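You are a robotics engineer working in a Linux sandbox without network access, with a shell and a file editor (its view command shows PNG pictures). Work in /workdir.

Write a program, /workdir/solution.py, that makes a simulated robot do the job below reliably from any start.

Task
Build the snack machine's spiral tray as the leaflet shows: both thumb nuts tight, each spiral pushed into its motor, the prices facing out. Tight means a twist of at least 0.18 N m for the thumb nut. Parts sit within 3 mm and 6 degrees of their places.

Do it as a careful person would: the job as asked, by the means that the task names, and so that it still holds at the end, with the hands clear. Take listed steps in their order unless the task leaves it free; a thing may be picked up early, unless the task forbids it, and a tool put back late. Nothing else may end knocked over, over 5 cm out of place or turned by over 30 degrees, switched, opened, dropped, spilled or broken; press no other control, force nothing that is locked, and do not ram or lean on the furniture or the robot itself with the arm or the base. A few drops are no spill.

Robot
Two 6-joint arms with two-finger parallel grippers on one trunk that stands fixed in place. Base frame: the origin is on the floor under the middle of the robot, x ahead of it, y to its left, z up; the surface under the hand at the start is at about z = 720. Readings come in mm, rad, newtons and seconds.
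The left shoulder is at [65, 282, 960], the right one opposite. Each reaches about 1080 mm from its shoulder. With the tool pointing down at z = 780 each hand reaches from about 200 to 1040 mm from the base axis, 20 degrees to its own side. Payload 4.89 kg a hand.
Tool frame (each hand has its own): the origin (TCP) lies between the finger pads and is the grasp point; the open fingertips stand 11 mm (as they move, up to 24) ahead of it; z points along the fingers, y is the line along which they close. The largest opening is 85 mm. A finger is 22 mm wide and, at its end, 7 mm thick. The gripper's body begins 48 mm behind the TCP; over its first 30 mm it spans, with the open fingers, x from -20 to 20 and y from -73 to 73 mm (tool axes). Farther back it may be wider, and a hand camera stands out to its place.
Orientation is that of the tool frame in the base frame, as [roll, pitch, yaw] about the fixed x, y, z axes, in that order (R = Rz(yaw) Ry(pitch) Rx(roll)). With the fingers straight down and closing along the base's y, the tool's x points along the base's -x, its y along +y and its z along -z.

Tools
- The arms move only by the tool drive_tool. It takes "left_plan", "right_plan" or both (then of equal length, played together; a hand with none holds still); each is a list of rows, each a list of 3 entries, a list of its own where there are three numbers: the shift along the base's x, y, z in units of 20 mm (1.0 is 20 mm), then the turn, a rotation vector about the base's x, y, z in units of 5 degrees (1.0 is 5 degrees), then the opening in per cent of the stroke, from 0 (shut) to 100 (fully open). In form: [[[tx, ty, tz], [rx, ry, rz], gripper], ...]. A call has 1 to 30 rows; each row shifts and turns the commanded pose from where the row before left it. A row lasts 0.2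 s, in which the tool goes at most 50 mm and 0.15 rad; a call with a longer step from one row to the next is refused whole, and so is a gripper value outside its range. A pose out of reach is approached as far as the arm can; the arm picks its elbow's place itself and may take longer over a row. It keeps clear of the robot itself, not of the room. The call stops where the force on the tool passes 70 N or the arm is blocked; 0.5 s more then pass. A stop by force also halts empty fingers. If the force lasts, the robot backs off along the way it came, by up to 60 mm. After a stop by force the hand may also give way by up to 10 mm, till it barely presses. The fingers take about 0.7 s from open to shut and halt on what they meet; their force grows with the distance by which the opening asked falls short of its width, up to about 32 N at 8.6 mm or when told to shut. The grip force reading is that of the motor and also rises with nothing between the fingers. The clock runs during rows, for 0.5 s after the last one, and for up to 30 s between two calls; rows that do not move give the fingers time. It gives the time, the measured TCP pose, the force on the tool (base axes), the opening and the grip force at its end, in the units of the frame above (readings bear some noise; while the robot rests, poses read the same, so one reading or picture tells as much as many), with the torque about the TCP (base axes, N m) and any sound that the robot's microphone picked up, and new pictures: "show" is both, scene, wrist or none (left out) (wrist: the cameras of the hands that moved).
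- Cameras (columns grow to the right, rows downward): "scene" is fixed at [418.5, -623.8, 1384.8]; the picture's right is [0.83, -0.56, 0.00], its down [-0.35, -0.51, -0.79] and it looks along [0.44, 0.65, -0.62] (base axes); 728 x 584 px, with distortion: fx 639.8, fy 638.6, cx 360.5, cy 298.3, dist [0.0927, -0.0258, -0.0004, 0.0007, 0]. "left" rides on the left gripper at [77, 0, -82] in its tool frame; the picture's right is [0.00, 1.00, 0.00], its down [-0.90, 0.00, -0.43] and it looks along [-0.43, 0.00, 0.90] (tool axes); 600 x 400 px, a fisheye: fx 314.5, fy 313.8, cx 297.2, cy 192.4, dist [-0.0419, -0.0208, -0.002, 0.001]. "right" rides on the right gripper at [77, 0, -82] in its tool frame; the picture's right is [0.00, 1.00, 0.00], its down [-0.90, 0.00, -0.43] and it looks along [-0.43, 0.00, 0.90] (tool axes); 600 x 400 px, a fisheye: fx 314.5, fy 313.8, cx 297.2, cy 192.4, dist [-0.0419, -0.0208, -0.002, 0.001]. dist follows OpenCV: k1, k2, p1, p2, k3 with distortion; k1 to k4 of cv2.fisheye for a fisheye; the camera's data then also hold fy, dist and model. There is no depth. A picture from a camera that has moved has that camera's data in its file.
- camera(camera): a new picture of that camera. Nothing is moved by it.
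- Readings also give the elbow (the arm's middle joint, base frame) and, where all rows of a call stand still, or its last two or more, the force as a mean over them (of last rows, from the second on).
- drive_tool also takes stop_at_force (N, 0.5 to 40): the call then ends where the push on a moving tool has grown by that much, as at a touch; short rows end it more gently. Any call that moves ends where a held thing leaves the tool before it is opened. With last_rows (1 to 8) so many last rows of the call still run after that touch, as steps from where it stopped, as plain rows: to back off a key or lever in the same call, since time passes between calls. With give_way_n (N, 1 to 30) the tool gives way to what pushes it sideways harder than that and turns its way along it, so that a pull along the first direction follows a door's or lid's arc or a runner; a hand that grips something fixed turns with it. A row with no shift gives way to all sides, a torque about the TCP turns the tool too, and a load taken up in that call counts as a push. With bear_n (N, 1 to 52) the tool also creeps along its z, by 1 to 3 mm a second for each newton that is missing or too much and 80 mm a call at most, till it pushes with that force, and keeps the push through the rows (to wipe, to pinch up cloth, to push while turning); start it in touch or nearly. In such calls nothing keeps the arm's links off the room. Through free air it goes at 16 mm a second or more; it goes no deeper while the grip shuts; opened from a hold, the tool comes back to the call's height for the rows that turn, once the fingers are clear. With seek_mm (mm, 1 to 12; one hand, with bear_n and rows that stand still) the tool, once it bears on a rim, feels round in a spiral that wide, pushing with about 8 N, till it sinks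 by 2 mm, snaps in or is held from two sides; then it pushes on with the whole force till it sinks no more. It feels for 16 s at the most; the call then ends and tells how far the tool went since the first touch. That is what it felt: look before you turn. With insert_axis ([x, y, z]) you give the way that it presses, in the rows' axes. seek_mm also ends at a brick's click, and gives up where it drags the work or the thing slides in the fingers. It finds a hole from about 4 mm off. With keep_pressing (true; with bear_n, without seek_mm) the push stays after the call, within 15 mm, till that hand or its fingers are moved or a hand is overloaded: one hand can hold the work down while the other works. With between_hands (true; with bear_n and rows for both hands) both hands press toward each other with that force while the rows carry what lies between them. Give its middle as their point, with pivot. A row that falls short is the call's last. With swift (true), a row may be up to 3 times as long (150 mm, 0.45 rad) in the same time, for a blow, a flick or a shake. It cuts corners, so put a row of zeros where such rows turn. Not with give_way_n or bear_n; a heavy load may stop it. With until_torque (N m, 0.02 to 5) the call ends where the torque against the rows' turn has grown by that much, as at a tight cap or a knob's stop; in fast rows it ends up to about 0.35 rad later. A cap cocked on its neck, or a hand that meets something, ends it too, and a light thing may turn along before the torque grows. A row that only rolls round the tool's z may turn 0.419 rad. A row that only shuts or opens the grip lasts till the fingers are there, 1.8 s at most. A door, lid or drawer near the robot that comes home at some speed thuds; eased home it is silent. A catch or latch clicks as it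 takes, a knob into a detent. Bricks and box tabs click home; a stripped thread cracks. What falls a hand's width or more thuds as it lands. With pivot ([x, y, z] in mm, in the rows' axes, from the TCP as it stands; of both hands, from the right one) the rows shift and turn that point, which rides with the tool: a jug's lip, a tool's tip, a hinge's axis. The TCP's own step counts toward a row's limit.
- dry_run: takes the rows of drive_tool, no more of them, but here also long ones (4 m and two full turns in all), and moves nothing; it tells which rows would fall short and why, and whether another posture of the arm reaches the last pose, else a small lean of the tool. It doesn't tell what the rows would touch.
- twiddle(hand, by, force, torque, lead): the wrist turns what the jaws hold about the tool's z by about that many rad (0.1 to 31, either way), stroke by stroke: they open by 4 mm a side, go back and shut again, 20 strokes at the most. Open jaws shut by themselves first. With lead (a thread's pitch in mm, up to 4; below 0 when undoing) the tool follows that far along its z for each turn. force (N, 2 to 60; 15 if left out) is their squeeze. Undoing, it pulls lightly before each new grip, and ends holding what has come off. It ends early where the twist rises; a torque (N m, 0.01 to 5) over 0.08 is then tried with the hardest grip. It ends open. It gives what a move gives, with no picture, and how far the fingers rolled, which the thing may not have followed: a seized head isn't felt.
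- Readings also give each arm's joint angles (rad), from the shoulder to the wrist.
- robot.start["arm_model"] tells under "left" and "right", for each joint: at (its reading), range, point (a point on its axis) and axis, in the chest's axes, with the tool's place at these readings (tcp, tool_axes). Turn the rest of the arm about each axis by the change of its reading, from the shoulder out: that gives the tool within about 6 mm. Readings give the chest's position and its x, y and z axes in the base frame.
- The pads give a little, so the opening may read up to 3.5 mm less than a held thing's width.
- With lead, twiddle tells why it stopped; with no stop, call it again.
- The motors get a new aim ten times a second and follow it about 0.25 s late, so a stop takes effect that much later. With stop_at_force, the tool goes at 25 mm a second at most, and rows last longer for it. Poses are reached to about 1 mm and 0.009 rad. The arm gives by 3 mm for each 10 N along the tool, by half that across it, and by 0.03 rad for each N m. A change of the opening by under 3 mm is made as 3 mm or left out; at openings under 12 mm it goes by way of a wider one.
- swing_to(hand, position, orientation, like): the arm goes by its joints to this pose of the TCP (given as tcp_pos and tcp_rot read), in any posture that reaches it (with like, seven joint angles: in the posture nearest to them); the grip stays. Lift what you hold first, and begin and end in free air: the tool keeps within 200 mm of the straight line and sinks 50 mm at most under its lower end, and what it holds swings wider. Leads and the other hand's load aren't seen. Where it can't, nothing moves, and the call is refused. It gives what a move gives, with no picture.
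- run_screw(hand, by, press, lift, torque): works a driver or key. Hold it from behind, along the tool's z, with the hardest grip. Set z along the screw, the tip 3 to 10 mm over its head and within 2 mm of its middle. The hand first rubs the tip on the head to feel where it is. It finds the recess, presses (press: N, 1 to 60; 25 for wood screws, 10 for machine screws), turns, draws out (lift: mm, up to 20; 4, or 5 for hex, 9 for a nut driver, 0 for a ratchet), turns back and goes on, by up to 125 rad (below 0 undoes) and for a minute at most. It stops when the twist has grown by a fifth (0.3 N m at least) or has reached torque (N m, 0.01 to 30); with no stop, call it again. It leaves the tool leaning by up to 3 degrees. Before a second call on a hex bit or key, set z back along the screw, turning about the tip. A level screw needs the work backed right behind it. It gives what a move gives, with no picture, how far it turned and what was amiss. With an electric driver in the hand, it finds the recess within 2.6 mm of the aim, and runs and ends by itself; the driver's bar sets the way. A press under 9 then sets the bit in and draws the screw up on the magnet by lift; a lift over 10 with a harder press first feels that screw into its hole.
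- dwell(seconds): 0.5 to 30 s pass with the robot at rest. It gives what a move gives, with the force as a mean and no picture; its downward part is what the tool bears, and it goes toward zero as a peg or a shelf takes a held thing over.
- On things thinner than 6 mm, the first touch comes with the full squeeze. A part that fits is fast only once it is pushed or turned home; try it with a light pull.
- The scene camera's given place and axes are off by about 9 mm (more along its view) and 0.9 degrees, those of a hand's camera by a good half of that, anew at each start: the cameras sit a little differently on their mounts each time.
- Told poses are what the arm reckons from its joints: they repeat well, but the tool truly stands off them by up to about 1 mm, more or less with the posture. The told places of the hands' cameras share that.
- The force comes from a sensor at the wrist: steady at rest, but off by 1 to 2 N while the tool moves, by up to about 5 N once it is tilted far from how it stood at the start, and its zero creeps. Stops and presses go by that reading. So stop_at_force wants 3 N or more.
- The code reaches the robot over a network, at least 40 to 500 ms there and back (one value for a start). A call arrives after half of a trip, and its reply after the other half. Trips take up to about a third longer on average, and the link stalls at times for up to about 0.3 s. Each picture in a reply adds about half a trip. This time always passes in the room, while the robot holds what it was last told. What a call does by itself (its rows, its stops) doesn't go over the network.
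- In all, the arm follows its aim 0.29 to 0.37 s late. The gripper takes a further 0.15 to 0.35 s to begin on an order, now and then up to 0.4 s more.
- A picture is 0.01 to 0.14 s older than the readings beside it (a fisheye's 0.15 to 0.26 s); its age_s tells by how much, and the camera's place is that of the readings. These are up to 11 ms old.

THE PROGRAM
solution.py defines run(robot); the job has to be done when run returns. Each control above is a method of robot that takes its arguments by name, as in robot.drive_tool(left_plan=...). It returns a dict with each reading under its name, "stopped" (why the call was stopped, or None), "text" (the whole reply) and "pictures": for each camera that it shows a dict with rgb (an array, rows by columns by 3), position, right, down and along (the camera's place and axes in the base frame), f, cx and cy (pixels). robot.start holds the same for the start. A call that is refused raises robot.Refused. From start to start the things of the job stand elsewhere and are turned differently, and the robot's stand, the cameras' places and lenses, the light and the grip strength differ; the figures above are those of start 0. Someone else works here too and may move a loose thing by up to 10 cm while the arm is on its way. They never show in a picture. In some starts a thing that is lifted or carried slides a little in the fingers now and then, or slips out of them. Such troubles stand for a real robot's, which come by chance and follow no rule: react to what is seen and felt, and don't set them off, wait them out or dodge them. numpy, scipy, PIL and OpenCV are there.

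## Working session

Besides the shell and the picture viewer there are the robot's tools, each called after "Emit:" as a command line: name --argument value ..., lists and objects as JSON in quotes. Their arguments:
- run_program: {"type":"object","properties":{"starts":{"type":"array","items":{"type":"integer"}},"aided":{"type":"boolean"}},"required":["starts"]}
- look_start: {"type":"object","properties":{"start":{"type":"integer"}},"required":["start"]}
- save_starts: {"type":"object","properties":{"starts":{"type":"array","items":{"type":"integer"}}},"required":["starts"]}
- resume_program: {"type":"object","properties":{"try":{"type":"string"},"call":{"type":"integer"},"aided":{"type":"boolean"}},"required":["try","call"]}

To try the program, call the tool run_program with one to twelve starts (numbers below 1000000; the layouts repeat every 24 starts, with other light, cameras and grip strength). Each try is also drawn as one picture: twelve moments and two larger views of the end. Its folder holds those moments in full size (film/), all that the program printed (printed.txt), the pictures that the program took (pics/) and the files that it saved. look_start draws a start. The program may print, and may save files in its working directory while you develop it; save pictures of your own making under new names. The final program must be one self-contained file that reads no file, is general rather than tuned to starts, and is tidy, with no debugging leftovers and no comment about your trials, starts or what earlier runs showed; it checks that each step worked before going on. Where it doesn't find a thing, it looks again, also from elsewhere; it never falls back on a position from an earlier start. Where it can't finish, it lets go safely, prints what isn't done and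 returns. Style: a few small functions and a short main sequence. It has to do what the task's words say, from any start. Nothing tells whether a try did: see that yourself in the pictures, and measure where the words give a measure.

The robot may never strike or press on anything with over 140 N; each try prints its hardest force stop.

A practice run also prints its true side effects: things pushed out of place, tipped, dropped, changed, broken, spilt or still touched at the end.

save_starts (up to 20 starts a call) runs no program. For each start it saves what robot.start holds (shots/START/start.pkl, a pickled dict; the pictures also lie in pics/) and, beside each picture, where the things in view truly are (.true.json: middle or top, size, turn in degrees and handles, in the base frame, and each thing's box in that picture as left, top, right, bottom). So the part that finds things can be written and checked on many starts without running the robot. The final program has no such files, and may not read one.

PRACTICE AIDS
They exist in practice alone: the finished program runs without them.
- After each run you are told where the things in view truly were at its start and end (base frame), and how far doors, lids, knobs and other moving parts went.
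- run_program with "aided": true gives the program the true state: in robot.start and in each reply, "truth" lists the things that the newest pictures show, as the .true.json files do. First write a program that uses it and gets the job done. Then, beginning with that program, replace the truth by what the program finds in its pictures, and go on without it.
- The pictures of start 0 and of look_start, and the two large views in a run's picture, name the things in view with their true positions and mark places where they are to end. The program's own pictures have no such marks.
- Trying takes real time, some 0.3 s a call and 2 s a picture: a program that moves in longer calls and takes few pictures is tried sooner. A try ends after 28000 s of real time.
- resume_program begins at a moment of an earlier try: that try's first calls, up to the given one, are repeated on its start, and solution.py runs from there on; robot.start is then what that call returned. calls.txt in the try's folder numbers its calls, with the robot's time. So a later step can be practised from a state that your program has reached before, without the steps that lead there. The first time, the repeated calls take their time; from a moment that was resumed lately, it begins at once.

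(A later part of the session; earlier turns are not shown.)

Emit:
run_program --starts '[9,26,27,29,31,32,35,38]'

```text
start 9: the program ran to its end; ended at 2011 s after 807 calls; force stops 0; side effects: none; picture: runs/022_start9/film.png
truly, at the start (base frame, mm): spiral tray middle [795.0, 230.0, 763.0], turned 97.0 degrees; spiral motor middle [897.0, -206.0, 748.0], turned -25.0 degrees; spiral motor middle [796.0, -253.0, 748.0], turned -69.0 degrees; spiral motor middle [730.0, -195.0, 748.0], turned 45.0 degrees; spiral motor middle [1042.0, -92.0, 748.0], turned -171.0 degrees; clamp bar middle [607.0, 169.0, 726.0], turned -84.0 degrees; wire spiral middle [641.0, 543.0, 750.0], turned 177.0 degrees; wire spiral middle [721.0, 539.0, 750.0], turned 177.0 degrees; wire spiral middle [801.0, 535.0, 750.0], turned 177.0 degrees; wire spiral middle [1065.0, 529.0, 744.0], turned 120.0 degrees; lane divider middle [586.0, -117.0, 754.0], turned 6.0 degrees; lane divider middle [621.0, -113.0, 754.0], turned 6.0 degrees; lane divider middle [656.0, -110.0, 754.0], turned 6.0 degrees; blue price tag middle [809.0, -1.0, 744.0], turned -75.0 degrees; purple price tag middle [871.0, -77.0, 744.0], turned -75.0 degrees; orange price tag middle [832.0, -87.0, 744.0], turned -75.0 degrees
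truly, at the end (base frame, mm): spiral tray middle [707.0, 229.0, 763.0], turned 96.0 degrees; spiral motor middle [608.0, 255.0, 754.0], turned 96.0 degrees; spiral motor middle [617.0, 180.0, 754.0], turned 96.0 degrees; spiral motor middle [625.0, 107.0, 754.0], turned 97.0 degrees; spiral motor middle [600.0, 330.0, 754.0], turned 96.0 degrees; clamp bar middle [613.0, 218.0, 788.0], turned -84.0 degrees; wire spiral middle [695.0, 266.0, 750.0], turned 97.0 degrees; wire spiral middle [711.0, 116.0, 750.0], turned 96.0 degrees; wire spiral middle [703.0, 191.0, 750.0], turned 96.0 degrees; wire spiral middle [686.0, 340.0, 750.0], turned 96.0 degrees; lane divider middle [711.0, 304.0, 752.0], turned 96.0 degrees; lane divider middle [724.0, 231.0, 761.0], turned 97.0 degrees; lane divider middle [727.0, 155.0, 752.0], turned 96.0 degrees; blue price tag middle [827.0, 128.0, 742.0], turned 96.0 degrees; purple price tag middle [818.0, 203.0, 742.0], turned 97.0 degrees; orange price tag middle [810.0, 278.0, 742.0], turned 96.0 degrees
28.1 719.6] y-173.5 up1.00
1960 c781 p204 examine (divider[718.3 228.1 752.2] y-174.9 up1.00, 0.41) moved [-0.3 -1.3  0.6 -0.   0.  -1.3]
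1975 c789 p208 tray tra 0.61 [ 0.2 -0.2 -0.5 -0.   0.2 -0.1]; tra 0.38 [ 4.3  0.4  0.4  0.1  0.1 -0.2] tray[706.9 227.9 719.5] y-173.7 up1.00
1975 c789 p208 spiral above 0.49 [ 0.5  0.  -0.1  2.8  0.1  0.7]
1975 c789 p208 spiral above 0.54 [ 0.3 -0.6  0.6  4.9  0.9 -0.5]
1975 c789 p208 spiral above 0.49 [ 1.  -0.1  0.5 12.5  1.9 -0.5]
1975 c789 p208 spiral above 0.46 [ 0.7 -0.5  0.7  9.1  1.4 -0.5]
1975 c789 p208 divider above 0.67 [-0.4 -1.1  0.1  1.7 -0.  -0. ]
1975 c789 p208 divider above 0.70 [-0.3 -0.3  0.2 -0.3 -0.2 -0.1]
1975 c789 p208 blue tag above 0.58 [-0.6 -0.3  0.2 -0.  -0.3 -0.3]
1975 c789 p208 purple tag above 0.54 [-0.2 -0.1 -0.   1.2 -1.4  1.1]
1975 c789 p208 orange tag above 0.72 [-0.1  0.5  0.3  0.7 -1.2  0. ]
1975 c789 p208 green tag above 0.61 [-0.3  0.1 -0.2  2.  -0.7  0.8]
1975 c789 p208 divider above 0.41 [ 2.   2.1  3.8  4.3 -1.5 -0. ]
1975 c789 p208 === install divider [-12.   0.  32.]
1981 c793 p210 tray tra 0.62 [-0.1  0.1 -0.7  0.   0.1  0.1]; tra 0.37 [ 4.9  0.7  0.1 -0.   0.   0. ] tray[706.8 228.  719.3] y-173.6 up1.00
1981 c793 p210 examine (divider[729.5 226.9 755.1] y-178.0 up1.00, 0.40) moved [10.7 -2.4  3.8  0.   0.  -4.4]
1990 c797 p212 tray tra 0.52 [ 0.   0.3 -0.1  0.   0.1 -0. ]; tra 0.32 [ 5.6 -0.5  0.2  0.1 -0.1  0.7] tray[706.8 228.2 719.9] y-173.6 up1.00
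1990 c797 p212 examine (divider[720.7 228.4 752.3] y-174.9 up1.00, 0.41) moved [ 1.9 -1.2  0.5 -0.   0.  -1.3]
2004 c805 p216 tray tra 0.60 [-0.  -0.3 -0.4  0.   0.2 -0.1]; tra 0.38 [ 4.3  0.4 -0.1  0.  -0.1 -0.2] tray[706.8 228.  719.6] y-173.7 up1.00
2004 c805 p216 spiral above 0.46 [0.4 0.4 0.3 3.8 0.7 0.9]
2004 c805 p216 spiral above 0.52 [ 0.3 -0.6  0.5  3.1  0.6 -0.4]
2004 c805 p216 spiral above 0.49 [ 1.  -0.   0.5 14.3  2.2 -0.6]
2004 c805 p216 spiral above 0.47 [ 0.6 -0.5  0.   6.1  0.8 -0.4]
2004 c805 p216 divider above 0.67 [-0.5 -0.7  0.4  2.2 -0.   0. ]
2004 c805 p216 divider above 0.71 [-0.3 -0.1  0.4  0.1 -0.2 -0.1]
2004 c805 p216 blue tag above 0.56 [-0.6 -0.2  0.1 -0.5  0.  -0.4]
2004 c805 p216 purple tag above 0.52 [-0.1  0.2 -0.1  1.3 -1.6  0.8]
2004 c805 p216 orange tag above 0.74 [-0.3  0.5  0.1  0.5 -0.5  0.1]
2004 c805 p216 green tag above 0.62 [-0.3 -0.1 -0.6  0.7  0.1  0.6]
2004 c805 p216 divider above 0.40 [ 2.3  2.3  4.1  4.8 -1.9  0. ]
Not done: parts keep leaving their seats. Still to fit: divider

start 26: the program ran to its end; ended at 1872 s after 707 calls; force stops 0; side effects: none; picture: runs/022_start26/film.png
truly, at the start (base frame, mm): spiral tray middle [831.0, 120.0, 763.0], turned -97.0 degrees; spiral motor middle [805.0, -101.0, 748.0], turned 78.0 degrees; spiral motor middle [938.0, -305.0, 748.0], turned 137.0 degrees; spiral motor middle [844.0, -325.0, 748.0], turned -98.0 degrees; spiral motor middle [1065.0, -158.0, 748.0], turned 133.0 degrees; clamp bar middle [651.0, 88.0, 726.0], turned -86.0 degrees; wire spiral middle [685.0, 435.0, 750.0], turned -160.0 degrees; wire spiral middle [760.0, 462.0, 750.0], turned -160.0 degrees; wire spiral middle [836.0, 490.0, 750.0], turned -160.0 degrees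; wire spiral middle [911.0, 517.0, 750.0], turned -160.0 degrees; lane divider middle [636.0, -169.0, 754.0], turned -15.0 degrees; lane divider middle [670.0, -178.0, 754.0], turned -15.0 degrees; lane divider middle [704.0, -187.0, 754.0], turned -15.0 degrees; blue price tag middle [892.0, -100.0, 744.0], turned -106.0 degrees; purple price tag middle [906.0, -197.0, 744.0], turned -106.0 degrees; orange price tag middle [867.0, -187.0, 744.0], turned -106.0 degrees
truly, at the end (base frame, mm): spiral tray middle [711.0, 120.0, 763.0], turned -97.0 degrees; spiral motor middle [817.0, 221.0, 754.0], turned -97.0 degrees; spiral motor middle [792.0, -3.0, 754.0], turned -97.0 degrees; spiral motor middle [800.0, 72.0, 754.0], turned -97.0 degrees; spiral motor middle [809.0, 147.0, 754.0], turned -97.0 degrees; clamp bar middle [805.0, 109.0, 788.0], turned -96.0 degrees; wire spiral middle [732.0, 232.0, 750.0], turned -97.0 degrees; wire spiral middle [722.0, 156.0, 750.0], turned -96.0 degrees; wire spiral middle [714.0, 82.0, 750.0], turned -97.0 degrees; wire spiral middle [705.0, 7.0, 750.0], turned -96.0 degrees; lane divider middle [707.0, 196.0, 752.0], turned 83.0 degrees; lane divider middle [698.0, 122.0, 752.0], turned 84.0 degrees; lane divider middle [690.0, 47.0, 752.0], turned -97.0 degrees; blue price tag middle [616.0, 245.0, 742.0], turned -97.0 degrees; purple price tag middle [607.0, 170.0, 742.0], turned -96.0 degrees; orange price tag middle [598.0, 95.0, 742.0], turned -97.0 degrees
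61 tray tra 0.60 [ 0.1 -0.1  0.1 -0.   0.  -0. ]; tra 0.44 [-1.5 -0.1  1.2  0.   0.  -0.1] tray[710.2 119.9 720.1] y-6.5 up1.00
1780 c670 p161 examine (orange tag[598.3  94.9 742. ] y-6.8 up1.00, 0.52) moved [-0.4 -0.  -0.2  0.   0.  -0.3]
1780 c670 p161 === install green tag [-108.  -112.5   22. ]
1793 c674 p163 examine (green tag[ 930.4 -111.2  743.1] y-15.5 up1.00, 0.54) moved [ 0.4  0.2 -0.2  0.  -0.   0.1]
1793 c674 p163 plan hop 1.6 right w5 goal[-108.  -112.5   22. ] y0 tilt 15 at [ 0.  -3.8 25.9] 
1797 c676 p164 green tag above 0.56 [-0.   0.4  0.  -0.  -0.  -0.3]
1805 c681 p164 settle [ 929.4 -114.5  791.1] err [-0.3  0.   0.2  0.2  0.3  0. ] 
1807 c682 p164 feel [ -0.   -0.  -22.2] left 0.2 F [-0.2 -0.3 -0.3] M [ 4. -6.  0.] gap 13.9 
1809 c683 p164 jaws gap 4.8 F [-0.5 -0.4 -0.8] 
1815 c686 p165 sight gre 0.55 [-0.  -0.3 -0.   0.  -0.  -0. ]; gre 0.60 [ 0.9 -0.2 -5.1  0.  -2.2 -0. ]; tra 0.69 [ 0.3 -0.2 -0.2 -0.   0.  -0.2]; tra 0.33 [-7.7 -1.8 -0.1 -0.   0.  -0.7] 
1817 c688 p166 sight gre 0.57 [-0.  -0.6 -0.  -0.  -0.  -0. ]; gre 0.61 [ 0.1 -0.5 -0.8 -0.   1.  -0. ]; tra 0.61 [-0.5  0.5 -0.3  0.   0.1  0.3]; tra 0.26 [-12.   -3.8   0.1  -0.   -0.   -4. ] 
1819 c689 p166 settle [589.3  16.7 786.8] err [ 0.   0.2  0.2 -0.   0.2  0.1] 
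1823 c690 p166 feel [ -0.   -0.  -26.2] left 5.3 F [ 0.2 -0.2  0.5] M [ 4. -6. -1.] gap 4.8 
1836 c696 p168 tray tra 0.55 [ 0.1 -0.5  0.1  0.  -0.1 -0.2]; tra 0.48 [-1.5 -0.8  1.1  0.   0.  -0.4] tray[710.1 119.8 720.1] y-6.6 up1.00
1836 c696 p168 examine (green tag[589.6  20.4 741.5] y-6.5 up1.00, 0.54) moved [-0.3  0.  -0.3  0.  -0.   0.1]
1864 c705 p172 tray tra 0.52 [ 0.4  0.3  0.1 -0.   0.   0.1]; tra 0.44 [-0.5  0.3  0.7  0.  -0.1  0.1] tray[710.5 120.  720.1] y-6.5 up1.00
1864 c705 p172 spiral above 0.52 [ 0.1  0.2 -0.2  0.5 -0.3 -0. ]
1864 c705 p172 spiral above 0.53 [-0.   0.1  0.6  3.8 -0.3 -0.1]
1864 c705 p172 spiral above 0.53 [-0.4 -0.6  0.7  1.5 -0.3  0.1]
1864 c705 p172 spiral above 0.49 [-0.2 -0.2  0.4  7.1 -0.7 -0.1]
1864 c705 p172 divider above 0.69 [ 0.   0.6 -0.3  0.4 -0.   0. ]
1864 c705 p172 divider above 0.66 [-0.6 -0.4 -0.4 -1.3  0.2  0.1]
1864 c705 p172 divider above 0.67 [ 0.1 -0.  -0.2  0.5 -0.1 -0.1]
1864 c705 p172 blue tag above 0.63 [-0.4  0.6 -0.6 -0.1  2.1  0. ]
1864 c705 p172 purple tag above 0.52 [-0.8 -0.  -0.1  0.9  1.7 -0.2]
1864 c705 p172 orange tag above 0.43 [-0.8 -0.3 -0.1 -0.5  0.6 -0.3]
1864 c705 p172 green tag above 0.46 [-0.7 -0.2 -0.2 -0.  -0.2 -0.5]
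The tray is built.

start 27: the program ran to its end; ended at 1786 s after 750 calls; force stops 0; side effects: none; picture: runs/022_start27/film.png
truly, at the start (base frame, mm): spiral tray middle [814.0, 180.0, 763.0], turned -94.0 degrees; spiral motor middle [763.0, -184.0, 748.0], turned -125.0 degrees; spiral motor middle [631.0, -255.0, 748.0], turned 140.0 degrees; spiral motor middle [998.0, -174.0, 748.0], turned -92.0 degrees; spiral motor middle [801.0, -292.0, 748.0], turned -53.0 degrees; clamp bar middle [630.0, 171.0, 726.0], turned -94.0 degrees; wire spiral middle [677.0, 516.0, 750.0], turned 171.0 degrees; wire spiral middle [756.0, 504.0, 750.0], turned 171.0 degrees; wire spiral middle [835.0, 492.0, 750.0], turned 171.0 degrees; wire spiral middle [1054.0, 502.0, 744.0], turned 137.0 degrees; lane divider middle [617.0, -91.0, 754.0], turned 4.0 degrees; lane divider middle [652.0, -89.0, 754.0], turned 4.0 degrees; lane divider middle [687.0, -86.0, 754.0], turned 4.0 degrees; blue price tag middle [856.0, -108.0, 744.0], turned -103.0 degrees; purple price tag middle [876.0, -204.0, 744.0], turned -103.0 degrees; orange price tag middle [837.0, -196.0, 744.0], turned -103.0 degrees
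truly, at the end (base frame, mm): spiral tray middle [704.0, 180.0, 763.0], turned -94.0 degrees; spiral motor middle [806.0, 286.0, 754.0], turned -94.0 degrees; spiral motor middle [796.0, 137.0, 754.0], turned -94.0 degrees; spiral motor middle [801.0, 211.0, 754.0], turned -94.0 degrees; spiral motor middle [792.0, 62.0, 754.0], turned -94.0 degrees; clamp bar middle [798.0, 174.0, 788.0], turned -94.0 degrees; wire spiral middle [714.0, 215.0, 750.0], turned -93.0 degrees; wire spiral middle [719.0, 291.0, 750.0], turned -93.0 degrees; wire spiral middle [710.0, 142.0, 750.0], turned -94.0 degrees; wire spiral middle [704.0, 67.0, 750.0], turned -94.0 degrees; lane divider middle [686.0, 106.0, 752.0], turned 86.0 degrees; lane divider middle [692.0, 181.0, 752.0], turned 86.0 degrees; lane divider middle [697.0, 256.0, 752.0], turned 86.0 degrees; blue price tag middle [603.0, 300.0, 742.0], turned -94.0 degrees; purple price tag middle [598.0, 224.0, 742.0], turned -94.0 degrees; orange price tag middle [593.0, 150.0, 742.0], turned -94.0 degrees
] M [ 0.  1. -3.] gap 52.1 
1698 c709 p179 tray tra 0.61 [ 0.3 -0.4 -0.5  0.  -0.  -0. ]; tra 0.40 [-5.8 -1.9  0.1  0.1 -0.  -1.4] tray[703.3 179.6 719.5] y-3.8 up1.00
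1698 c709 p179 examine (orange tag[592.7 149.2 741.2] y-3.8 up1.00, 0.56) moved [-0.3 -0.1 -0.2  0.   0.   0. ]
1698 c709 p179 === install green tag [-108.  -112.5   22. ]
1710 c713 p181 examine (green tag[ 895.1 -116.8  742.6] y-12.7 up1.00, 0.66) moved [ 0.   0.2 -0.5 -0.  -0.  -0.3]
1710 c713 p181 plan hop 1.4 right w5 goal[-108.  -112.5   22. ] y0 tilt 0 at [ 0.   0.  23.9] 
1714 c715 p182 green tag above 0.50 [-0.1 -0.1  0.   0.  -0.   0.1]
1720 c720 p182 settle [ 895.1 -116.9  788.5] err [ 0.5  0.6  0.1 -0.1  0.  -0. ] 
1722 c721 p182 feel [ -0.   -0.  -22.1] left -0.4 F [-0.4  0.   1.2] M [ 0. -5. -2.] gap 14.3 
1723 c722 p182 jaws gap 4.8 F [-0.4 -0.2  1.4] 
1729 c725 p183 sight gre 0.48 [-0.  -0.6 -0.   0.  -0.  -0. ]; gre 0.49 [ 4.5 -0.8 -1.8  0.1  8.4 -0. ]; ..12..; tra 0.35 [-4.6 -0.3 -0.5  0.   0.  -0.5] 
1731 c727 p184 sight gre 0.54 [-0.  -0.2 -0.   0.  -0.  -0. ]; gre 0.52 [-2.9 -0.3  6.4 -0.  -0.1 -0. ]; tra 0.60 [-0.  -0.1 -0.2  0.   0.  -0.1]; tra 0.46 [-4.  -0.1  0.4 -0.  -0.  -0.1] 
1737 c732 p184 settle [587.9  74.3 785.2] err [ 0.7  0.3 -0.4 -0.1 -0.2  0.2] 
1741 c733 p184 feel [ -0.   -0.  -25.6] left 4.9 F [-0.3 -0.4  1.2] M [ 7. -8. -1.] gap 4.8 
1752 c739 p186 tray tra 0.56 [-0.4  0.  -0.4  0.1 -0.1  0. ]; tra 0.43 [-3.4 -0.6  0.3  0.  -0.  -0.8] tray[703.1 179.4 719.6] y-3.9 up1.00
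1752 c739 p186 examine (green tag[588.3  74.8 741.1] y-4.5 up1.00, 0.58) moved [ 0.6  0.4 -0.2  0.   0.  -0.6]
1778 c748 p190 tray tra 0.57 [-0.   0.4 -0.3  0.  -0.   0.1]; tra 0.44 [-3.3  0.7 -0.7  0.   0.   0.1] tray[703.1 179.8 719.7] y-3.8 up1.00
1778 c748 p190 spiral above 0.55 [ 0.1  0.  -0.1  2.  -0.2  0.1]
1778 c748 p190 spiral above 0.56 [-0.1  0.6  0.6 -4.9 -0.  -0.5]
1778 c748 p190 spiral above 0.56 [ 0.4  0.2  0.3  2.1 -0.2  0. ]
1778 c748 p190 spiral above 0.57 [-0.2 -0.1  0.2  0.3 -0.7  0.2]
1778 c748 p190 divider above 0.72 [ 0.7  0.5  0.1  1.5 -0.2 -0.4]
1778 c748 p190 divider above 0.73 [ 1.2 -0.1 -0.6 -0.1  0.   0.2]
1778 c748 p190 divider above 0.72 [ 0.2 -0.4 -0.6 -0.5 -0.   0. ]
1778 c748 p190 blue tag above 0.55 [ 0.2  1.5 -1.4  1.9 -0.2  0.1]
1778 c748 p190 purple tag above 0.60 [-0.4 -0.1 -0.7 -0.4  1.7  0.5]
1778 c748 p190 orange tag above 0.48 [-1.8  0.2 -0.5  0.9  6.4  0.1]
1778 c748 p190 green tag above 0.50 [ 0.4  0.3 -0.7  0.2  0.4 -1.5]
The tray is built.

start 29: the program ran to its end; ended at 1840 s after 751 calls; force stops 0; side effects: none; picture: runs/022_start29/film.png
truly, at the start (base frame, mm): spiral tray middle [834.0, 195.0, 763.0], turned -94.0 degrees; spiral motor middle [998.0, -124.0, 748.0], turned -137.0 degrees; spiral motor middle [912.0, -239.0, 748.0], turned 93.0 degrees; spiral motor middle [832.0, -210.0, 748.0], turned 23.0 degrees; spiral motor middle [759.0, -174.0, 748.0], turned 105.0 degrees; clamp bar middle [630.0, 252.0, 726.0], turned -98.0 degrees; wire spiral middle [750.0, 514.0, 750.0], turned -179.0 degrees; wire spiral middle [830.0, 516.0, 750.0], turned -179.0 degrees; wire spiral middle [910.0, 517.0, 750.0], turned -179.0 degrees; wire spiral middle [990.0, 519.0, 750.0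], turned -179.0 degrees; lane divider middle [621.0, -140.0, 754.0], turned -9.0 degrees; lane divider middle [656.0, -146.0, 754.0], turned -9.0 degrees; lane divider middle [690.0, -151.0, 754.0], turned -9.0 degrees; blue price tag middle [899.0, -42.0, 744.0], turned -95.0 degrees; purple price tag middle [931.0, -135.0, 744.0], turned -95.0 degrees; orange price tag middle [891.0, -132.0, 744.0], turned -95.0 degrees
truly, at the end (base frame, mm): spiral tray middle [702.0, 198.0, 763.0], turned -94.0 degrees; spiral motor middle [804.0, 304.0, 754.0], turned -94.0 degrees; spiral motor middle [790.0, 80.0, 754.0], turned -94.0 degrees; spiral motor middle [795.0, 155.0, 754.0], turned -94.0 degrees; spiral motor middle [799.0, 230.0, 754.0], turned -93.0 degrees; clamp bar middle [797.0, 191.0, 788.0], turned 86.0 degrees; wire spiral middle [716.0, 308.0, 751.0], turned -92.0 degrees; wire spiral middle [713.0, 232.0, 751.0], turned -92.0 degrees; wire spiral middle [708.0, 158.0, 751.0], turned -92.0 degrees; wire spiral middle [990.0, 519.0, 750.0], turned -179.0 degrees; lane divider middle [621.0, -140.0, 754.0], turned -9.0 degrees; lane divider middle [656.0, -146.0, 754.0], turned -9.0 degrees; lane divider middle [690.0, -151.0, 754.0], turned -9.0 degrees; blue price tag middle [899.0, -42.0, 744.0], turned -95.0 degrees; purple price tag middle [931.0, -135.0, 744.0], turned -95.0 degrees; orange price tag middle [891.0, -132.0, 744.0], turned -95.0 degrees
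1 -145.7  753.4] y81.3 up1.00
    divider[ 621.6 -140.6  752.8] y81.3 up1.00
    blue tag[899.1 -42.6 743.4] y-4.6 up1.00
    purple tag[ 931.2 -135.4  743.3] y-4.9 up1.00
    orange tag[ 891.4 -132.2  743.6] y-4.9 up1.00
    green tag[938.9 -46.1 743.1] y-4.8 up1.00
    spiral[989.4 526.3 751. ] y-88.8 up0.99 [5s]
1666 c669 p208 === install spiral [   0.7 -112.5   31. ]
1678 c673 p210 examine (spiral[989.3 526.5 750.7] y-88.8 up0.99, 0.53) moved [-0.1  0.2 -0.3 -0.1 -0.3  0. ]
1678 c673 p210 plan hop inf None 
Trouble: there is no spiral that can be brought to its place.
1711 c696 p221 tray tra 0.70 [-0.1 -0.   0.   0.  -0.  -0. ]; tra 0.70 [-0.1  0.   0.   0.  -0.   0. ] tray[701.5 197.8 720. ] y-3.5 up1.00
1744 c707 p225 survey 
    tray[701.5 197.8 720. ] y-3.5 up1.00
    leaflet[983.2 163.5 719.1] y2.0 up1.00
    divider[ 690.3 -151.   752.9] y81.3 up1.00
    divider[ 655.8 -145.7  752.9] y81.3 up1.00
    divider[ 621.3 -140.2  752.6] y81.2 up1.00
    blue tag[899.2 -42.2 742.8] y-4.9 up1.00
    purple tag[ 931.3 -135.3  742.7] y-5.0 up1.00
    orange tag[ 891.4 -131.9  743.1] y-4.8 up1.00
    green tag[939.  -45.6 742.4] y-5.1 up1.00
    spiral[989.5 526.5 750.9] y-89.0 up0.99 [5s]
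1744 c707 p225 === install spiral [   0.7 -112.5   31. ]
1756 c711 p227 examine (spiral[990.1 526.9 750.8] y-89.2 up0.98, 0.52) moved [ 0.6  0.4 -0.2  0.3 -2.7 -0.3]
1756 c711 p227 plan hop inf None 
Trouble: there is no spiral that can be brought to its place.
1789 c734 p238 tray tra 0.68 [ 0.2 -0.1  0.3 -0.   0.   0. ]; tra 0.68 [ 0.2 -0.1  0.3 -0.   0.   0. ] tray[701.6 197.7 720.3] y-3.5 up1.00
1822 c745 p242 survey 
    tray[701.6 197.7 720.3] y-3.5 up1.00
    leaflet[983.3 163.2 719. ] y2.1 up1.00
    divider[ 690.5 -151.1  753.1] y81.3 up1.00
    divider[ 656.  -145.8  753.1] y81.3 up1.00
    divider[ 621.5 -140.4  752.9] y81.3 up1.00
    blue tag[899.4 -42.8 743.2] y-4.7 up1.00
    purple tag[ 931.3 -135.7  743. ] y-4.9 up1.00
    orange tag[ 891.6 -132.3  743.2] y-4.4 up1.00
    green tag[938.9 -46.4 743.2] y-4.7 up1.00
    spiral[989.6 526.5 750.8] y-89.0 up0.99 [5s]
1822 c745 p242 === install spiral [   0.7 -112.5   31. ]
1833 c749 p244 examine (spiral[989.5 526.3 750.6] y-88.8 up0.98, 0.52) moved [-0.  -0.2 -0.1  0.4 -2.7  0.2]
1833 c749 p244 plan hop inf None 
Trouble: there is no spiral that can be brought to its place.
Not done: the same step failed again and again. Still to fit: spiral, divider, divider, divider, blue tag, purple tag, orange tag, green tag

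start 31: the program ran to its end; ended at 1973 s after 708 calls; force stops 0; side effects: none; picture: runs/022_start31/film.png
truly, at the start (base frame, mm): spiral tray middle [792.0, 165.0, 763.0], turned -92.0 degrees; spiral motor middle [744.0, -215.0, 748.0], turned -149.0 degrees; spiral motor middle [1005.0, -184.0, 748.0], turned -71.0 degrees; spiral motor middle [647.0, -300.0, 748.0], turned -127.0 degrees; spiral motor middle [727.0, -141.0, 748.0], turned 84.0 degrees; clamp bar middle [617.0, 222.0, 726.0], turned -88.0 degrees; wire spiral middle [617.0, 487.0, 750.0], turned 179.0 degrees; wire spiral middle [697.0, 486.0, 750.0], turned 179.0 degrees; wire spiral middle [777.0, 484.0, 750.0], turned 179.0 degrees; wire spiral middle [1054.0, 514.0, 744.0], turned 113.0 degrees; lane divider middle [593.0, -115.0, 754.0], turned 0.0 degrees; lane divider middle [628.0, -115.0, 754.0], turned 0.0 degrees; lane divider middle [663.0, -115.0, 754.0], turned 0.0 degrees; blue price tag middle [807.0, -55.0, 744.0], turned -91.0 degrees; purple price tag middle [846.0, -146.0, 744.0], turned -91.0 degrees; orange price tag middle [806.0, -145.0, 744.0], turned -91.0 degrees
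truly, at the end (base frame, mm): spiral tray middle [699.0, 165.0, 763.0], turned -93.0 degrees; spiral motor middle [795.0, 198.0, 754.0], turned -93.0 degrees; spiral motor middle [791.0, 123.0, 754.0], turned -93.0 degrees; spiral motor middle [788.0, 48.0, 754.0], turned -93.0 degrees; spiral motor middle [799.0, 273.0, 754.0], turned -92.0 degrees; clamp bar middle [794.0, 161.0, 788.0], turned -92.0 degrees; wire spiral middle [705.0, 126.0, 751.0], turned -92.0 degrees; wire spiral middle [712.0, 277.0, 750.0], turned -92.0 degrees; wire spiral middle [709.0, 202.0, 750.0], turned -92.0 degrees; wire spiral middle [1054.0, 514.0, 744.0], turned 113.0 degrees; lane divider middle [593.0, -115.0, 754.0], turned 0.0 degrees; lane divider middle [628.0, -115.0, 754.0], turned 0.0 degrees; lane divider middle [663.0, -115.0, 754.0], turned 0.0 degrees; blue price tag middle [807.0, -55.0, 744.0], turned -91.0 degrees; purple price tag middle [846.0, -146.0, 744.0], turned -91.0 degrees; orange price tag middle [806.0, -145.0, 744.0], turned -91.0 degrees
1 up1.00
    divider[ 594.  -114.8  753.1] y90.1 up1.00
    blue tag[808.2 -55.2 743.1] y-1.3 up1.00
    purple tag[ 846.3 -145.8  743.2] y-1.0 up1.00
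    orange tag[ 806.2 -145.2  743.7] y-1.1 up1.00
    green tag[848.2 -56.3 742.9] y-1.0 up1.00
    spiral[1061.5  517.2  744.4] y-156.3 up0.99 [5s]
1744 c622 p193 === install spiral [   0.7 -112.5   31. ]
1763 c627 p195 examine (spiral[1061.4  517.2  744.5] y-156.5 up0.98, 0.61) moved [-0.1 -0.   0.1 -2.4 -1.2 -0.2]
1763 c627 p195 plan hop inf None 
Trouble: there is no spiral that can be brought to its place.
1806 c651 p206 tray tra 0.76 [ 0.1  0.1 -0.4  0.  -0.1  0. ]; tra 0.76 [ 0.1  0.1 -0.4  0.  -0.   0. ] tray[698.6 165.  719.6] y-2.6 up1.00
1845 c662 p210 survey 
    tray[698.6 165.  719.6] y-2.6 up1.00
    leaflet[943.5 207.5 717.7] y0.3 up1.00
    divider[ 663.8 -115.   752.2] y90.1 up1.00
    divider[ 628.9 -114.9  752.6] y90.1 up1.00
    divider[ 594.1 -115.   753.1] y90.1 up1.00
    blue tag[808.2 -55.2 743.4] y-0.9 up1.00
    purple tag[ 846.4 -145.9  743.2] y-1.4 up1.00
    orange tag[ 806.3 -145.1  743.5] y-1.1 up1.00
    green tag[848.2 -56.1 742.9] y-1.0 up1.00
    spiral[1061.5  517.1  744. ] y-156.2 up0.99 [5s]
1845 c662 p210 === install spiral [   0.7 -112.5   31. ]
1864 c667 p212 examine (spiral[1061.3  517.2  744.3] y-156.4 up0.98, 0.61) moved [-0.2  0.1  0.2 -3.1 -1.8 -0.2]
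1864 c667 p212 plan hop inf None 
Trouble: there is no spiral that can be brought to its place.
1905 c690 p223 tray tra 0.76 [-0.2 -0.1 -0.2 -0.  -0.   0. ]; tra 0.76 [-0.2 -0.1 -0.2 -0.  -0.   0. ] tray[698.4 164.9 719.8] y-2.6 up1.00
1945 c701 p227 survey 
    tray[698.4 164.9 719.8] y-2.6 up1.00
    leaflet[942.9 207.3 718.2] y0.2 up1.00
    divider[ 663.6 -114.9  752.9] y90.1 up1.00
    divider[ 628.8 -114.8  753. ] y90.2 up1.00
    divider[ 594. -115.  753.] y90.2 up1.00
    blue tag[808.1 -55.3 743.5] y-0.8 up1.00
    purple tag[ 846.1 -146.   743.7] y-1.1 up1.00
    orange tag[ 806.2 -145.4  744.1] y-1.4 up1.00
    green tag[848.  -56.1 743.2] y-1.1 up1.00
    spiral[1061.5  517.1  744.3] y-156.4 up0.99 [5s]
1945 c701 p227 === install spiral [   0.7 -112.5   31. ]
1963 c706 p229 examine (spiral[1061.5  516.9  744.7] y-156.5 up0.98, 0.61) moved [ 0.  -0.1  0.4 -2.3 -1.4 -0.1]
1963 c706 p229 plan hop inf None 
Trouble: there is no spiral that can be brought to its place.
Not done: the same step failed again and again. Still to fit: spiral, divider, divider, divider, blue tag, purple tag, orange tag, green tag

start 32: the program ran to its end; ended at 1676 s after 671 calls; force stops 0; side effects: none; picture: runs/022_start32/film.png
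truly, at the start (base frame, mm): spiral tray middle [816.0, 175.0, 763.0], turned -99.0 degrees; spiral motor middle [1019.0, -175.0, 748.0], turned 19.0 degrees; spiral motor middle [780.0, -71.0, 748.0], turned 8.0 degrees; spiral motor middle [930.0, -226.0, 748.0], turned -160.0 degrees; spiral motor middle [798.0, -140.0, 748.0], turned 72.0 degrees; clamp bar middle [628.0, 165.0, 726.0], turned -92.0 degrees; wire spiral middle [689.0, 507.0, 750.0], turned 171.0 degrees; wire spiral middle [768.0, 495.0, 750.0], turned 171.0 degrees; wire spiral middle [847.0, 483.0, 750.0], turned 171.0 degrees; wire spiral middle [926.0, 471.0, 750.0], turned 171.0 degrees; lane divider middle [628.0, -136.0, 754.0], turned 2.0 degrees; lane divider middle [663.0, -135.0, 754.0], turned 2.0 degrees; lane divider middle [698.0, -134.0, 754.0], turned 2.0 degrees; blue price tag middle [896.0, -52.0, 744.0], turned -92.0 degrees; purple price tag middle [933.0, -144.0, 744.0], turned -92.0 degrees; orange price tag middle [893.0, -142.0, 744.0], turned -92.0 degrees
truly, at the end (base frame, mm): spiral tray middle [716.0, 175.0, 763.0], turned -99.0 degrees; spiral motor middle [805.0, 124.0, 754.0], turned -99.0 degrees; spiral motor middle [827.0, 272.0, 754.0], turned -99.0 degrees; spiral motor middle [793.0, 50.0, 754.0], turned -99.0 degrees; spiral motor middle [816.0, 198.0, 754.0], turned -98.0 degrees; clamp bar middle [810.0, 161.0, 788.0], turned 81.0 degrees; wire spiral middle [729.0, 211.0, 750.0], turned -98.0 degrees; wire spiral middle [740.0, 286.0, 750.0], turned -99.0 degrees; wire spiral middle [718.0, 137.0, 750.0], turned -99.0 degrees; wire spiral middle [706.0, 62.0, 750.0], turned -98.0 degrees; lane divider middle [693.0, 103.0, 752.0], turned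 81.0 degrees; lane divider middle [704.0, 177.0, 752.0], turned 81.0 degrees; lane divider middle [715.0, 251.0, 752.0], turned 82.0 degrees; blue price tag middle [626.0, 303.0, 742.0], turned -98.0 degrees; purple price tag middle [614.0, 228.0, 742.0], turned -99.0 degrees; orange price tag middle [603.0, 154.0, 742.0], turned -99.0 degrees
gap 52.1 
1590 c633 p156 tray tra 0.70 [-0.2 -0.1  0.3 -0.1 -0.1 -0.1]; tra 0.37 [-4.9 -0.1 -0.5  0.1  0.  -0.7] tray[715.9 173.9 720.3] y-8.6 up1.00
1590 c633 p156 examine (orange tag[603.3 152.7 741.9] y-8.9 up1.00, 0.54) moved [-0.2 -0.3 -0.3  0.   0.  -0.3]
1590 c633 p156 === install green tag [-108.  -112.5   22. ]
1599 c637 p158 examine (green tag[936.2 -55.  743.5] y-2.5 up1.00, 0.71) moved [-0.3  0.1  0.  -0.  -0.  -0.5]
1599 c637 p158 plan hop 2.1 right w52 goal[-108.  -112.5   22. ] y0 tilt 15 at [-3.  -0.  22.6] 
1603 c639 p159 green tag above 0.75 [ 0.7  0.4 -0.   0.   0.   0.1]
1606 c641 p159 settle [933.9 -54.5 788.2] err [-0.1 -0.3 -0.2  0.1 -0.1 -0. ] 
1608 c642 p159 feel [ -0.   -0.  -21.8] left 0.2 F [-0.5 -0.8  0.2] M [19. -3.  2.] gap 60.8 
1610 c643 p159 jaws gap 52.1 F [-0.4 -1.1  0. ] 
1616 c646 p160 sight gre 0.68 [-0.4 -0.4 -0.  -0.   0.   0. ]; gre 0.78 [-0.8 -0.4 -0.   0.  -0.1 -0. ]; tra 0.81 [0.5 0.1 0.6 0.  0.  0.1]; tra 0.81 [0.5 0.1 0.6 0.  0.  0.1] 
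1618 c648 p161 sight gre 0.59 [-0.3 -0.7 -0.   0.   0.  -0. ]; gre 0.73 [-0.9 -0.6 -0.1  0.   0.3 -0. ]; tra 0.75 [-0.4 -0.1  0.9 -0.   0.  -0.1]; tra 0.75 [-0.4 -0.1  0.9 -0.   0.  -0.1] 
1624 c653 p161 settle [589.2  80.1 785.9] err [-0.4  0.2  0.1 -0.2 -0.2  0.1] 
1628 c654 p161 feel [ -0.   -0.  -26.1] left 4.6 F [ 0.4 -0.2  0.9] M [11.  0. -1.] gap 52.1 
1642 c660 p163 tray tra 0.67 [ 0.1 -0.1  0.1  0.  -0.1  0. ]; tra 0.58 [-0.3  0.   0.   0.  -0.1  0.1] tray[716.1 173.8 720.1] y-8.6 up1.00
1642 c660 p163 examine (green tag[592.   79.2 741.8] y-8.6 up1.00, 0.57) moved [-0.4  0.5 -0.1  0.  -0.  -0. ]
1668 c669 p167 tray tra 0.61 [ 0.2  0.1  0.5 -0.  -0.2 -0. ]; tra 0.44 [-2.7  0.8 -0.2  0.   0.1  0.3] tray[716.2 173.9 720.5] y-8.6 up1.00
1668 c669 p167 spiral above 0.60 [-0.4 -0.5  0.2 -3.8  0.5 -0.5]
1668 c669 p167 spiral above 0.55 [-0.3  0.1  0.6 -3.2  0.6 -0.3]
1668 c669 p167 spiral above 0.59 [-0.4  0.1  1.2 -4.   0.8 -0.2]
1668 c669 p167 spiral above 0.56 [-0.4 -0.2  0.5 -1.5  0.2 -0.1]
1668 c669 p167 divider above 0.80 [ 0.4  0.3 -0.1  1.4 -0.3  0.1]
1668 c669 p167 divider above 0.78 [ 0.5 -0.  -0.3 -0.3  0.1 -0. ]
1668 c669 p167 divider above 0.79 [ 0.3  0.4 -0.2  0.6 -0.  -0.2]
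1668 c669 p167 blue tag above 0.64 [ 0.5  0.1 -0.4 -0.1  0.8  0.5]
1668 c669 p167 purple tag above 0.63 [-0.1 -0.5 -0.3 -0.1  1.1  0.1]
1668 c669 p167 orange tag above 0.50 [-0.4 -0.3 -0.1  0.7  2.2 -0.3]
1668 c669 p167 green tag above 0.58 [ 0.2  0.4  0.4 -0.6 -0.3 -0.4]
The tray is built.

start 35: the program ran to its end; ended at 1755 s after 621 calls; force stops 0; side effects: none; picture: runs/022_start35/film.png
truly, at the start (base frame, mm): spiral tray middle [775.0, 174.0, 763.0], turned -86.0 degrees; spiral motor middle [1022.0, -127.0, 748.0], turned -174.0 degrees; spiral motor middle [814.0, -155.0, 748.0], turned -75.0 degrees; spiral motor middle [822.0, -318.0, 748.0], turned 4.0 degrees; spiral motor middle [816.0, -253.0, 748.0], turned 134.0 degrees; clamp bar middle [604.0, 104.0, 726.0], turned 89.0 degrees; wire spiral middle [742.0, 511.0, 750.0], turned -177.0 degrees; wire spiral middle [822.0, 515.0, 750.0], turned -177.0 degrees; wire spiral middle [902.0, 520.0, 750.0], turned -177.0 degrees; wire spiral middle [982.0, 525.0, 750.0], turned -177.0 degrees; lane divider middle [668.0, -128.0, 754.0], turned 15.0 degrees; lane divider middle [702.0, -119.0, 754.0], turned 15.0 degrees; lane divider middle [736.0, -110.0, 754.0], turned 15.0 degrees; blue price tag middle [910.0, -80.0, 744.0], turned -88.0 degrees; purple price tag middle [953.0, -168.0, 744.0], turned -88.0 degrees; orange price tag middle [913.0, -170.0, 744.0], turned -88.0 degrees
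truly, at the end (base frame, mm): spiral tray middle [703.0, 174.0, 763.0], turned -86.0 degrees; spiral motor middle [795.0, 217.0, 754.0], turned -86.0 degrees; spiral motor middle [789.0, 293.0, 754.0], turned -86.0 degrees; spiral motor middle [805.0, 67.0, 754.0], turned -86.0 degrees; spiral motor middle [800.0, 142.0, 754.0], turned -86.0 degrees; clamp bar middle [797.0, 180.0, 788.0], turned 94.0 degrees; wire spiral middle [703.0, 287.0, 750.0], turned -86.0 degrees; wire spiral middle [708.0, 211.0, 750.0], turned -85.0 degrees; wire spiral middle [713.0, 137.0, 750.0], turned -86.0 degrees; wire spiral middle [982.0, 525.0, 750.0], turned -177.0 degrees; lane divider middle [668.0, -128.0, 754.0], turned 15.0 degrees; lane divider middle [702.0, -119.0, 754.0], turned 15.0 degrees; lane divider middle [736.0, -110.0, 754.0], turned 15.0 degrees; blue price tag middle [910.0, -80.0, 744.0], turned -88.0 degrees; purple price tag middle [953.0, -168.0, 744.0], turned -88.0 degrees; orange price tag middle [913.0, -170.0, 744.0], turned -88.0 degrees
2 -119.6  753.5] y105.3 up1.00
    divider[ 668.7 -128.9  753.2] y105.2 up1.00
    blue tag[910.  -80.8 743.6] y2.4 up1.00
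    purple tag[ 953.8 -168.9  743. ] y2.1 up1.00
    orange tag[ 913.6 -170.6  743.7] y2.1 up1.00
    green tag[949.8 -79.2 743.2] y2.0 up1.00
    spiral[981.6 531.9 750.9] y-86.6 up0.99 [5s]
1578 c543 p170 === install spiral [   0.7 -112.5   31. ]
1590 c547 p172 examine (spiral[981.4 531.8 750.4] y-86.4 up0.98, 0.54) moved [-0.2 -0.1 -0.5  0.4 -3.4  0.2]
1590 c547 p172 plan hop inf None 
Trouble: there is no spiral that can be brought to its place.
1632 c570 p183 tray tra 0.68 [ 0.   0.2 -0.1  0.   0.1 -0. ]; tra 0.69 [-0.   0.2 -0.2  0.   0.1 -0. ] tray[702.3 172.9 719.9] y3.8 up1.00
1657 c579 p187 survey 
    tray[702.3 172.9 719.9] y3.8 up1.00
    leaflet[1033.4  173.5  718.6] y-4.9 up1.00
    divider[ 702.2 -118.9  753.3] y105.1 up1.00
    divider[ 735.7 -109.9  753.7] y105.2 up1.00
    divider[ 668.5 -128.3  753.2] y105.0 up1.00
    blue tag[910.1 -80.5 743.5] y2.3 up1.00
    purple tag[ 953.8 -168.6  742.8] y2.4 up1.00
    orange tag[ 913.7 -170.6  743.4] y2.3 up1.00
    green tag[950.1 -78.7 742.9] y2.0 up1.00
    spiral[981.8 531.8 750.5] y-86.7 up0.99 [5s]
1657 c579 p187 === install spiral [   0.7 -112.5   31. ]
1669 c583 p189 examine (spiral[981.8 531.6 750.2] y-86.6 up0.98, 0.52) moved [-0.  -0.2 -0.3  0.2 -2.5  0.1]
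1669 c583 p189 plan hop inf None 
Trouble: there is no spiral that can be brought to its place.
1710 c606 p200 tray tra 0.67 [ 0.  -0.3 -0.2 -0.   0.1  0. ]; tra 0.67 [-0.  -0.2 -0.2 -0.   0.1  0. ] tray[702.3 172.6 719.8] y3.8 up1.00
1735 c615 p204 survey 
    tray[702.3 172.6 719.8] y3.8 up1.00
    leaflet[1033.3  173.1  718.9] y-4.7 up1.00
    divider[ 735.9 -110.8  754. ] y105.3 up1.00
    divider[ 702.3 -119.7  753.9] y105.3 up1.00
    divider[ 668.7 -128.9  753.8] y105.2 up1.00
    blue tag[910.3 -80.9 743.6] y2.5 up1.00
    purple tag[ 953.9 -169.   742.9] y2.7 up1.00
    orange tag[ 913.7 -170.6  743.4] y2.1 up1.00
    green tag[950.3 -79.2 743. ] y1.9 up1.00
    spiral[981.6 531.8 750.5] y-86.6 up0.99 [5s]
1735 c615 p204 === install spiral [   0.7 -112.5   31. ]
1747 c619 p206 examine (spiral[981.7 531.7 750.5] y-86.6 up0.98, 0.53) moved [ 0.  -0.1 -0.1  0.3 -2.6 -0. ]
1747 c619 p206 plan hop inf None 
Trouble: there is no spiral that can be brought to its place.
Not done: the same step failed again and again. Still to fit: spiral, divider, divider, divider, blue tag, purple tag, orange tag, green tag

start 38: the program ran to its end; ended at 1985 s after 837 calls; force stops 0; side effects: none; picture: runs/022_start38/film.png
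truly, at the start (base frame, mm): spiral tray middle [774.0, 119.0, 763.0], turned -93.0 degrees; spiral motor middle [928.0, -120.0, 748.0], turned -158.0 degrees; spiral motor middle [760.0, -186.0, 748.0], turned -12.0 degrees; spiral motor middle [791.0, -286.0, 748.0], turned -170.0 degrees; spiral motor middle [776.0, -372.0, 748.0], turned -9.0 degrees; clamp bar middle [611.0, 121.0, 726.0], turned 90.0 degrees; wire spiral middle [633.0, 462.0, 750.0], turned 178.0 degrees; wire spiral middle [712.0, 459.0, 750.0], turned 178.0 degrees; wire spiral middle [792.0, 455.0, 750.0], turned 178.0 degrees; wire spiral middle [963.0, 430.0, 748.0], turned 77.0 degrees; lane divider middle [585.0, -208.0, 754.0], turned 11.0 degrees; lane divider middle [619.0, -202.0, 754.0], turned 11.0 degrees; lane divider middle [653.0, -195.0, 754.0], turned 11.0 degrees; blue price tag middle [818.0, -105.0, 744.0], turned -87.0 degrees; purple price tag middle [862.0, -193.0, 744.0], turned -87.0 degrees; orange price tag middle [822.0, -195.0, 744.0], turned -87.0 degrees
truly, at the end (base frame, mm): spiral tray middle [700.0, 122.0, 763.0], turned -92.0 degrees; spiral motor middle [799.0, 231.0, 754.0], turned -92.0 degrees; spiral motor middle [796.0, 156.0, 754.0], turned -92.0 degrees; spiral motor middle [793.0, 81.0, 754.0], turned -92.0 degrees; spiral motor middle [791.0, 5.0, 754.0], turned -92.0 degrees; clamp bar middle [794.0, 118.0, 788.0], turned 88.0 degrees; wire spiral middle [706.0, 83.0, 750.0], turned -92.0 degrees; wire spiral middle [713.0, 233.0, 750.0], turned -91.0 degrees; wire spiral middle [709.0, 160.0, 750.0], turned -92.0 degrees; wire spiral middle [703.0, 8.0, 750.0], turned -92.0 degrees; lane divider middle [685.0, 47.0, 752.0], turned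 88.0 degrees; lane divider middle [688.0, 122.0, 752.0], turned 88.0 degrees; lane divider middle [691.0, 198.0, 752.0], turned 88.0 degrees; blue price tag middle [620.0, 244.0, 734.0], turned -111.0 degrees; purple price tag middle [862.0, -193.0, 744.0], turned -87.0 degrees; orange price tag middle [822.0, -195.0, 744.0], turned -87.0 degrees
968.3 151.  718.5] y0.7 up1.00
    purple tag[ 861.4 -192.8  743.2] y2.6 up1.00
    orange tag[ 821.5 -194.6  743.4] y1.8 up1.00
    green tag[ 857.6 -102.8  743.2] y2.3 up1.00 [11s]
1711 c708 p204 === install blue tag [-108.   112.5   22. ]
Trouble: there is no blue tag that can be brought to its place.
1755 c731 p215 tray tra 0.71 [-0.4 -0.1 -0.5  0.   0.1 -0. ]; tra 0.72 [-0.4 -0.1 -0.6 -0.   0.1  0. ] tray[699.4 121.9 719.5] y-2.2 up1.00
1769 c739 p219 survey 
    tray[699.4 121.9 719.5] y-2.2 up1.00
    leaflet[968.  150.9 718.7] y0.9 up1.00
    purple tag[ 861.6 -193.1  742.9] y2.4 up1.00
    orange tag[ 821.8 -194.8  743.2] y2.3 up1.00
    green tag[ 857.6 -103.3  743. ] y2.8 up1.00 [10s]
1769 c739 p219 === install blue tag [-108.   112.5   22. ]
Trouble: there is no blue tag that can be brought to its place.
1812 c762 p230 tray tra 0.69 [ 0.1  0.1 -0.5  0.   0.1 -0. ]; tra 0.70 [ 0.   0.2 -0.5  0.   0.1  0. ] tray[699.4 122.1 719.5] y-2.2 up1.00
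1839 c772 p234 survey 
    tray[699.4 122.1 719.5] y-2.2 up1.00
    leaflet[968.6 150.7 718. ] y0.8 up1.00
    purple tag[ 861.8 -193.1  742.8] y2.4 up1.00
    orange tag[ 821.9 -194.9  743.1] y1.9 up1.00
    green tag[ 858.  -103.2  742.9] y2.7 up1.00 [10s]
1839 c772 p234 === install blue tag [-108.   112.5   22. ]
Trouble: there is no blue tag that can be brought to its place.
1884 c795 p245 tray tra 0.72 [ 0.1  0.2 -0.8 -0.   0.1  0. ]; tra 0.75 [ 0.1  0.2 -1.  -0.   0.1  0. ] tray[699.6 122.2 719.2] y-2.2 up1.00
1899 c803 p249 survey 
    tray[699.6 122.2 719.2] y-2.2 up1.00
    leaflet[968.1 150.8 718.6] y0.7 up1.00
    purple tag[ 861.6 -192.8  743. ] y2.8 up1.00
    orange tag[ 821.8 -194.5  743.2] y2.0 up1.00
    green tag[ 857.7 -102.8  743.1] y2.5 up1.00 [11s]
1899 c803 p249 === install blue tag [-108.   112.5   22. ]
Trouble: there is no blue tag that can be brought to its place.
1942 c826 p260 tray tra 0.70 [-0.2 -0.2 -0.6  0.   0.1 -0. ]; tra 0.70 [-0.3 -0.1 -0.7  0.   0.1  0. ] tray[699.3 122.1 719.4] y-2.2 up1.00
1968 c835 p264 survey 
    tray[699.3 122.1 719.4] y-2.2 up1.00
    leaflet[968.3 151.  718.1] y0.8 up1.00
    purple tag[ 861.7 -193.1  742.7] y2.3 up1.00
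    orange tag[ 821.7 -195.   743.2] y2.3 up1.00
    green tag[ 857.8 -103.4  742.9] y3.0 up1.00 [11s]
1968 c835 p264 === install blue tag [-108.   112.5   22. ]
Trouble: there is no blue tag that can be brought to its place.
Not done: the same step failed again and again. Still to fit: blue tag, purple tag, orange tag, green tag
```

```bash
cd /workdir; for s in 9 26 27 29 31 32 35 38; do echo "=== $s"; grep -n "Trouble\|seek\|crack\|thud\|slid\|left the" runs/022_start$s/printed.txt | cut -c1-130 | grep -v "there is no"| head -20; done; grep -n "install divider \[-12.   0" runs/022_start9/printed.txt | head -1
```

```text
=== 9
134: 590 c278 p73 seek [621.1 143.9 827.1] F [0.2 0.4 1.4] 
156: 838 c319 p82 seek [601.  288.7 829. ] F [-1.1 -0.2  0.6] 
245:1383 c507 p124 seek [726.6 155.6 795.7] F [0.  0.8 0.7] 
250:1412 c516 p125 seek [727.  156.5 794.8] F [-4.7 -2.6  7.7] 
259:Trouble: something is in the way of the fingers.
284:1570 c592 p150 seek [732.5 154.  795.7] F [-3.7  6.1  5.3] 
299:1620 c619 p157 seek [719.  230.5 800. ] F [ 0.6 -0.2 -0.3] 
=== 26
230:1392 c487 p119 seek [705.6 195.6 786.7] F [-0.4  0.4  0.5] 
245:1461 c519 p126 seek [697.2 120.1 798.9] F [0.5 0.2 0.5] 
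258:1513 c546 p131 seek [703.6 120.4 795.8] F [ 0.3 -0.1  1.9] 
=== 27
31:Trouble: something is in the way of the fingers.
270:1415 c557 p142 seek [695.5 254.9 791.7] F [-0.3 -0.2  2.4] 
=== 29
54: 240 c108 p33 read stopped in row 5 (right hand): the held thing left the tool; the commanded pose is now the  
56:Trouble: the right arm did not arrive (stopped in row 5 (right hand): the held thing left the tool; the commanded pose is now t
86: 343 c159 p51 read stopped in row 13 (right hand): the held thing left the tool; the commanded pose is now th heard: thud 
88:Trouble: the right arm did not arrive (stopped in row 13 (right hand): the held thing left the tool; the commanded pose is now 
123: 462 c218 p71 seek [805.3 325.2 773.3] F [1.3 3.4 3.6] 
=== 31
197:1221 c404 p103 read stopped in row 5 (left hand): the held thing left the tool; the commanded pose is now the   
199:Trouble: the left arm did not arrive (stopped in row 5 (left hand): the held thing left the tool; the commanded pose is now th
=== 32
70: 296 c139 p40 seek [816.8 198.1 783.7] F [ 1.  -2.   1.4] 
232:1291 c484 p119 seek [713.7 251.3 787.7] F [-1.3 -1.9  2.4] 
273:1462 c572 p140 seek [626.5 297.6 772.9] F [ 0.3 -2.   0.7] 
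=== 35
=== 38
186:1071 c366 p98 read stopped in row 5 (left hand): the held thing left the tool; the commanded pose is now the   
188:Trouble: the left arm did not arrive (stopped in row 5 (left hand): the held thing left the tool; the commanded pose is now th
234:1262 c471 p128 read stopped in row 5 (left hand): the held thing left the tool; the commanded pose is now the   
236:Trouble: the left arm did not arrive (stopped in row 5 (left hand): the held thing left the tool; the commanded pose is now th
310:1586 c641 p174 read stopped in row 16 (right hand): the held thing left the tool; the commanded pose is now th heard: thud 
312:Trouble: the right arm did not arrive (stopped in row 16 (right hand): the held thing left the tool; the commanded pose is now
287:1580 c598 p152 === install divider [-12.   0.  32.]
```

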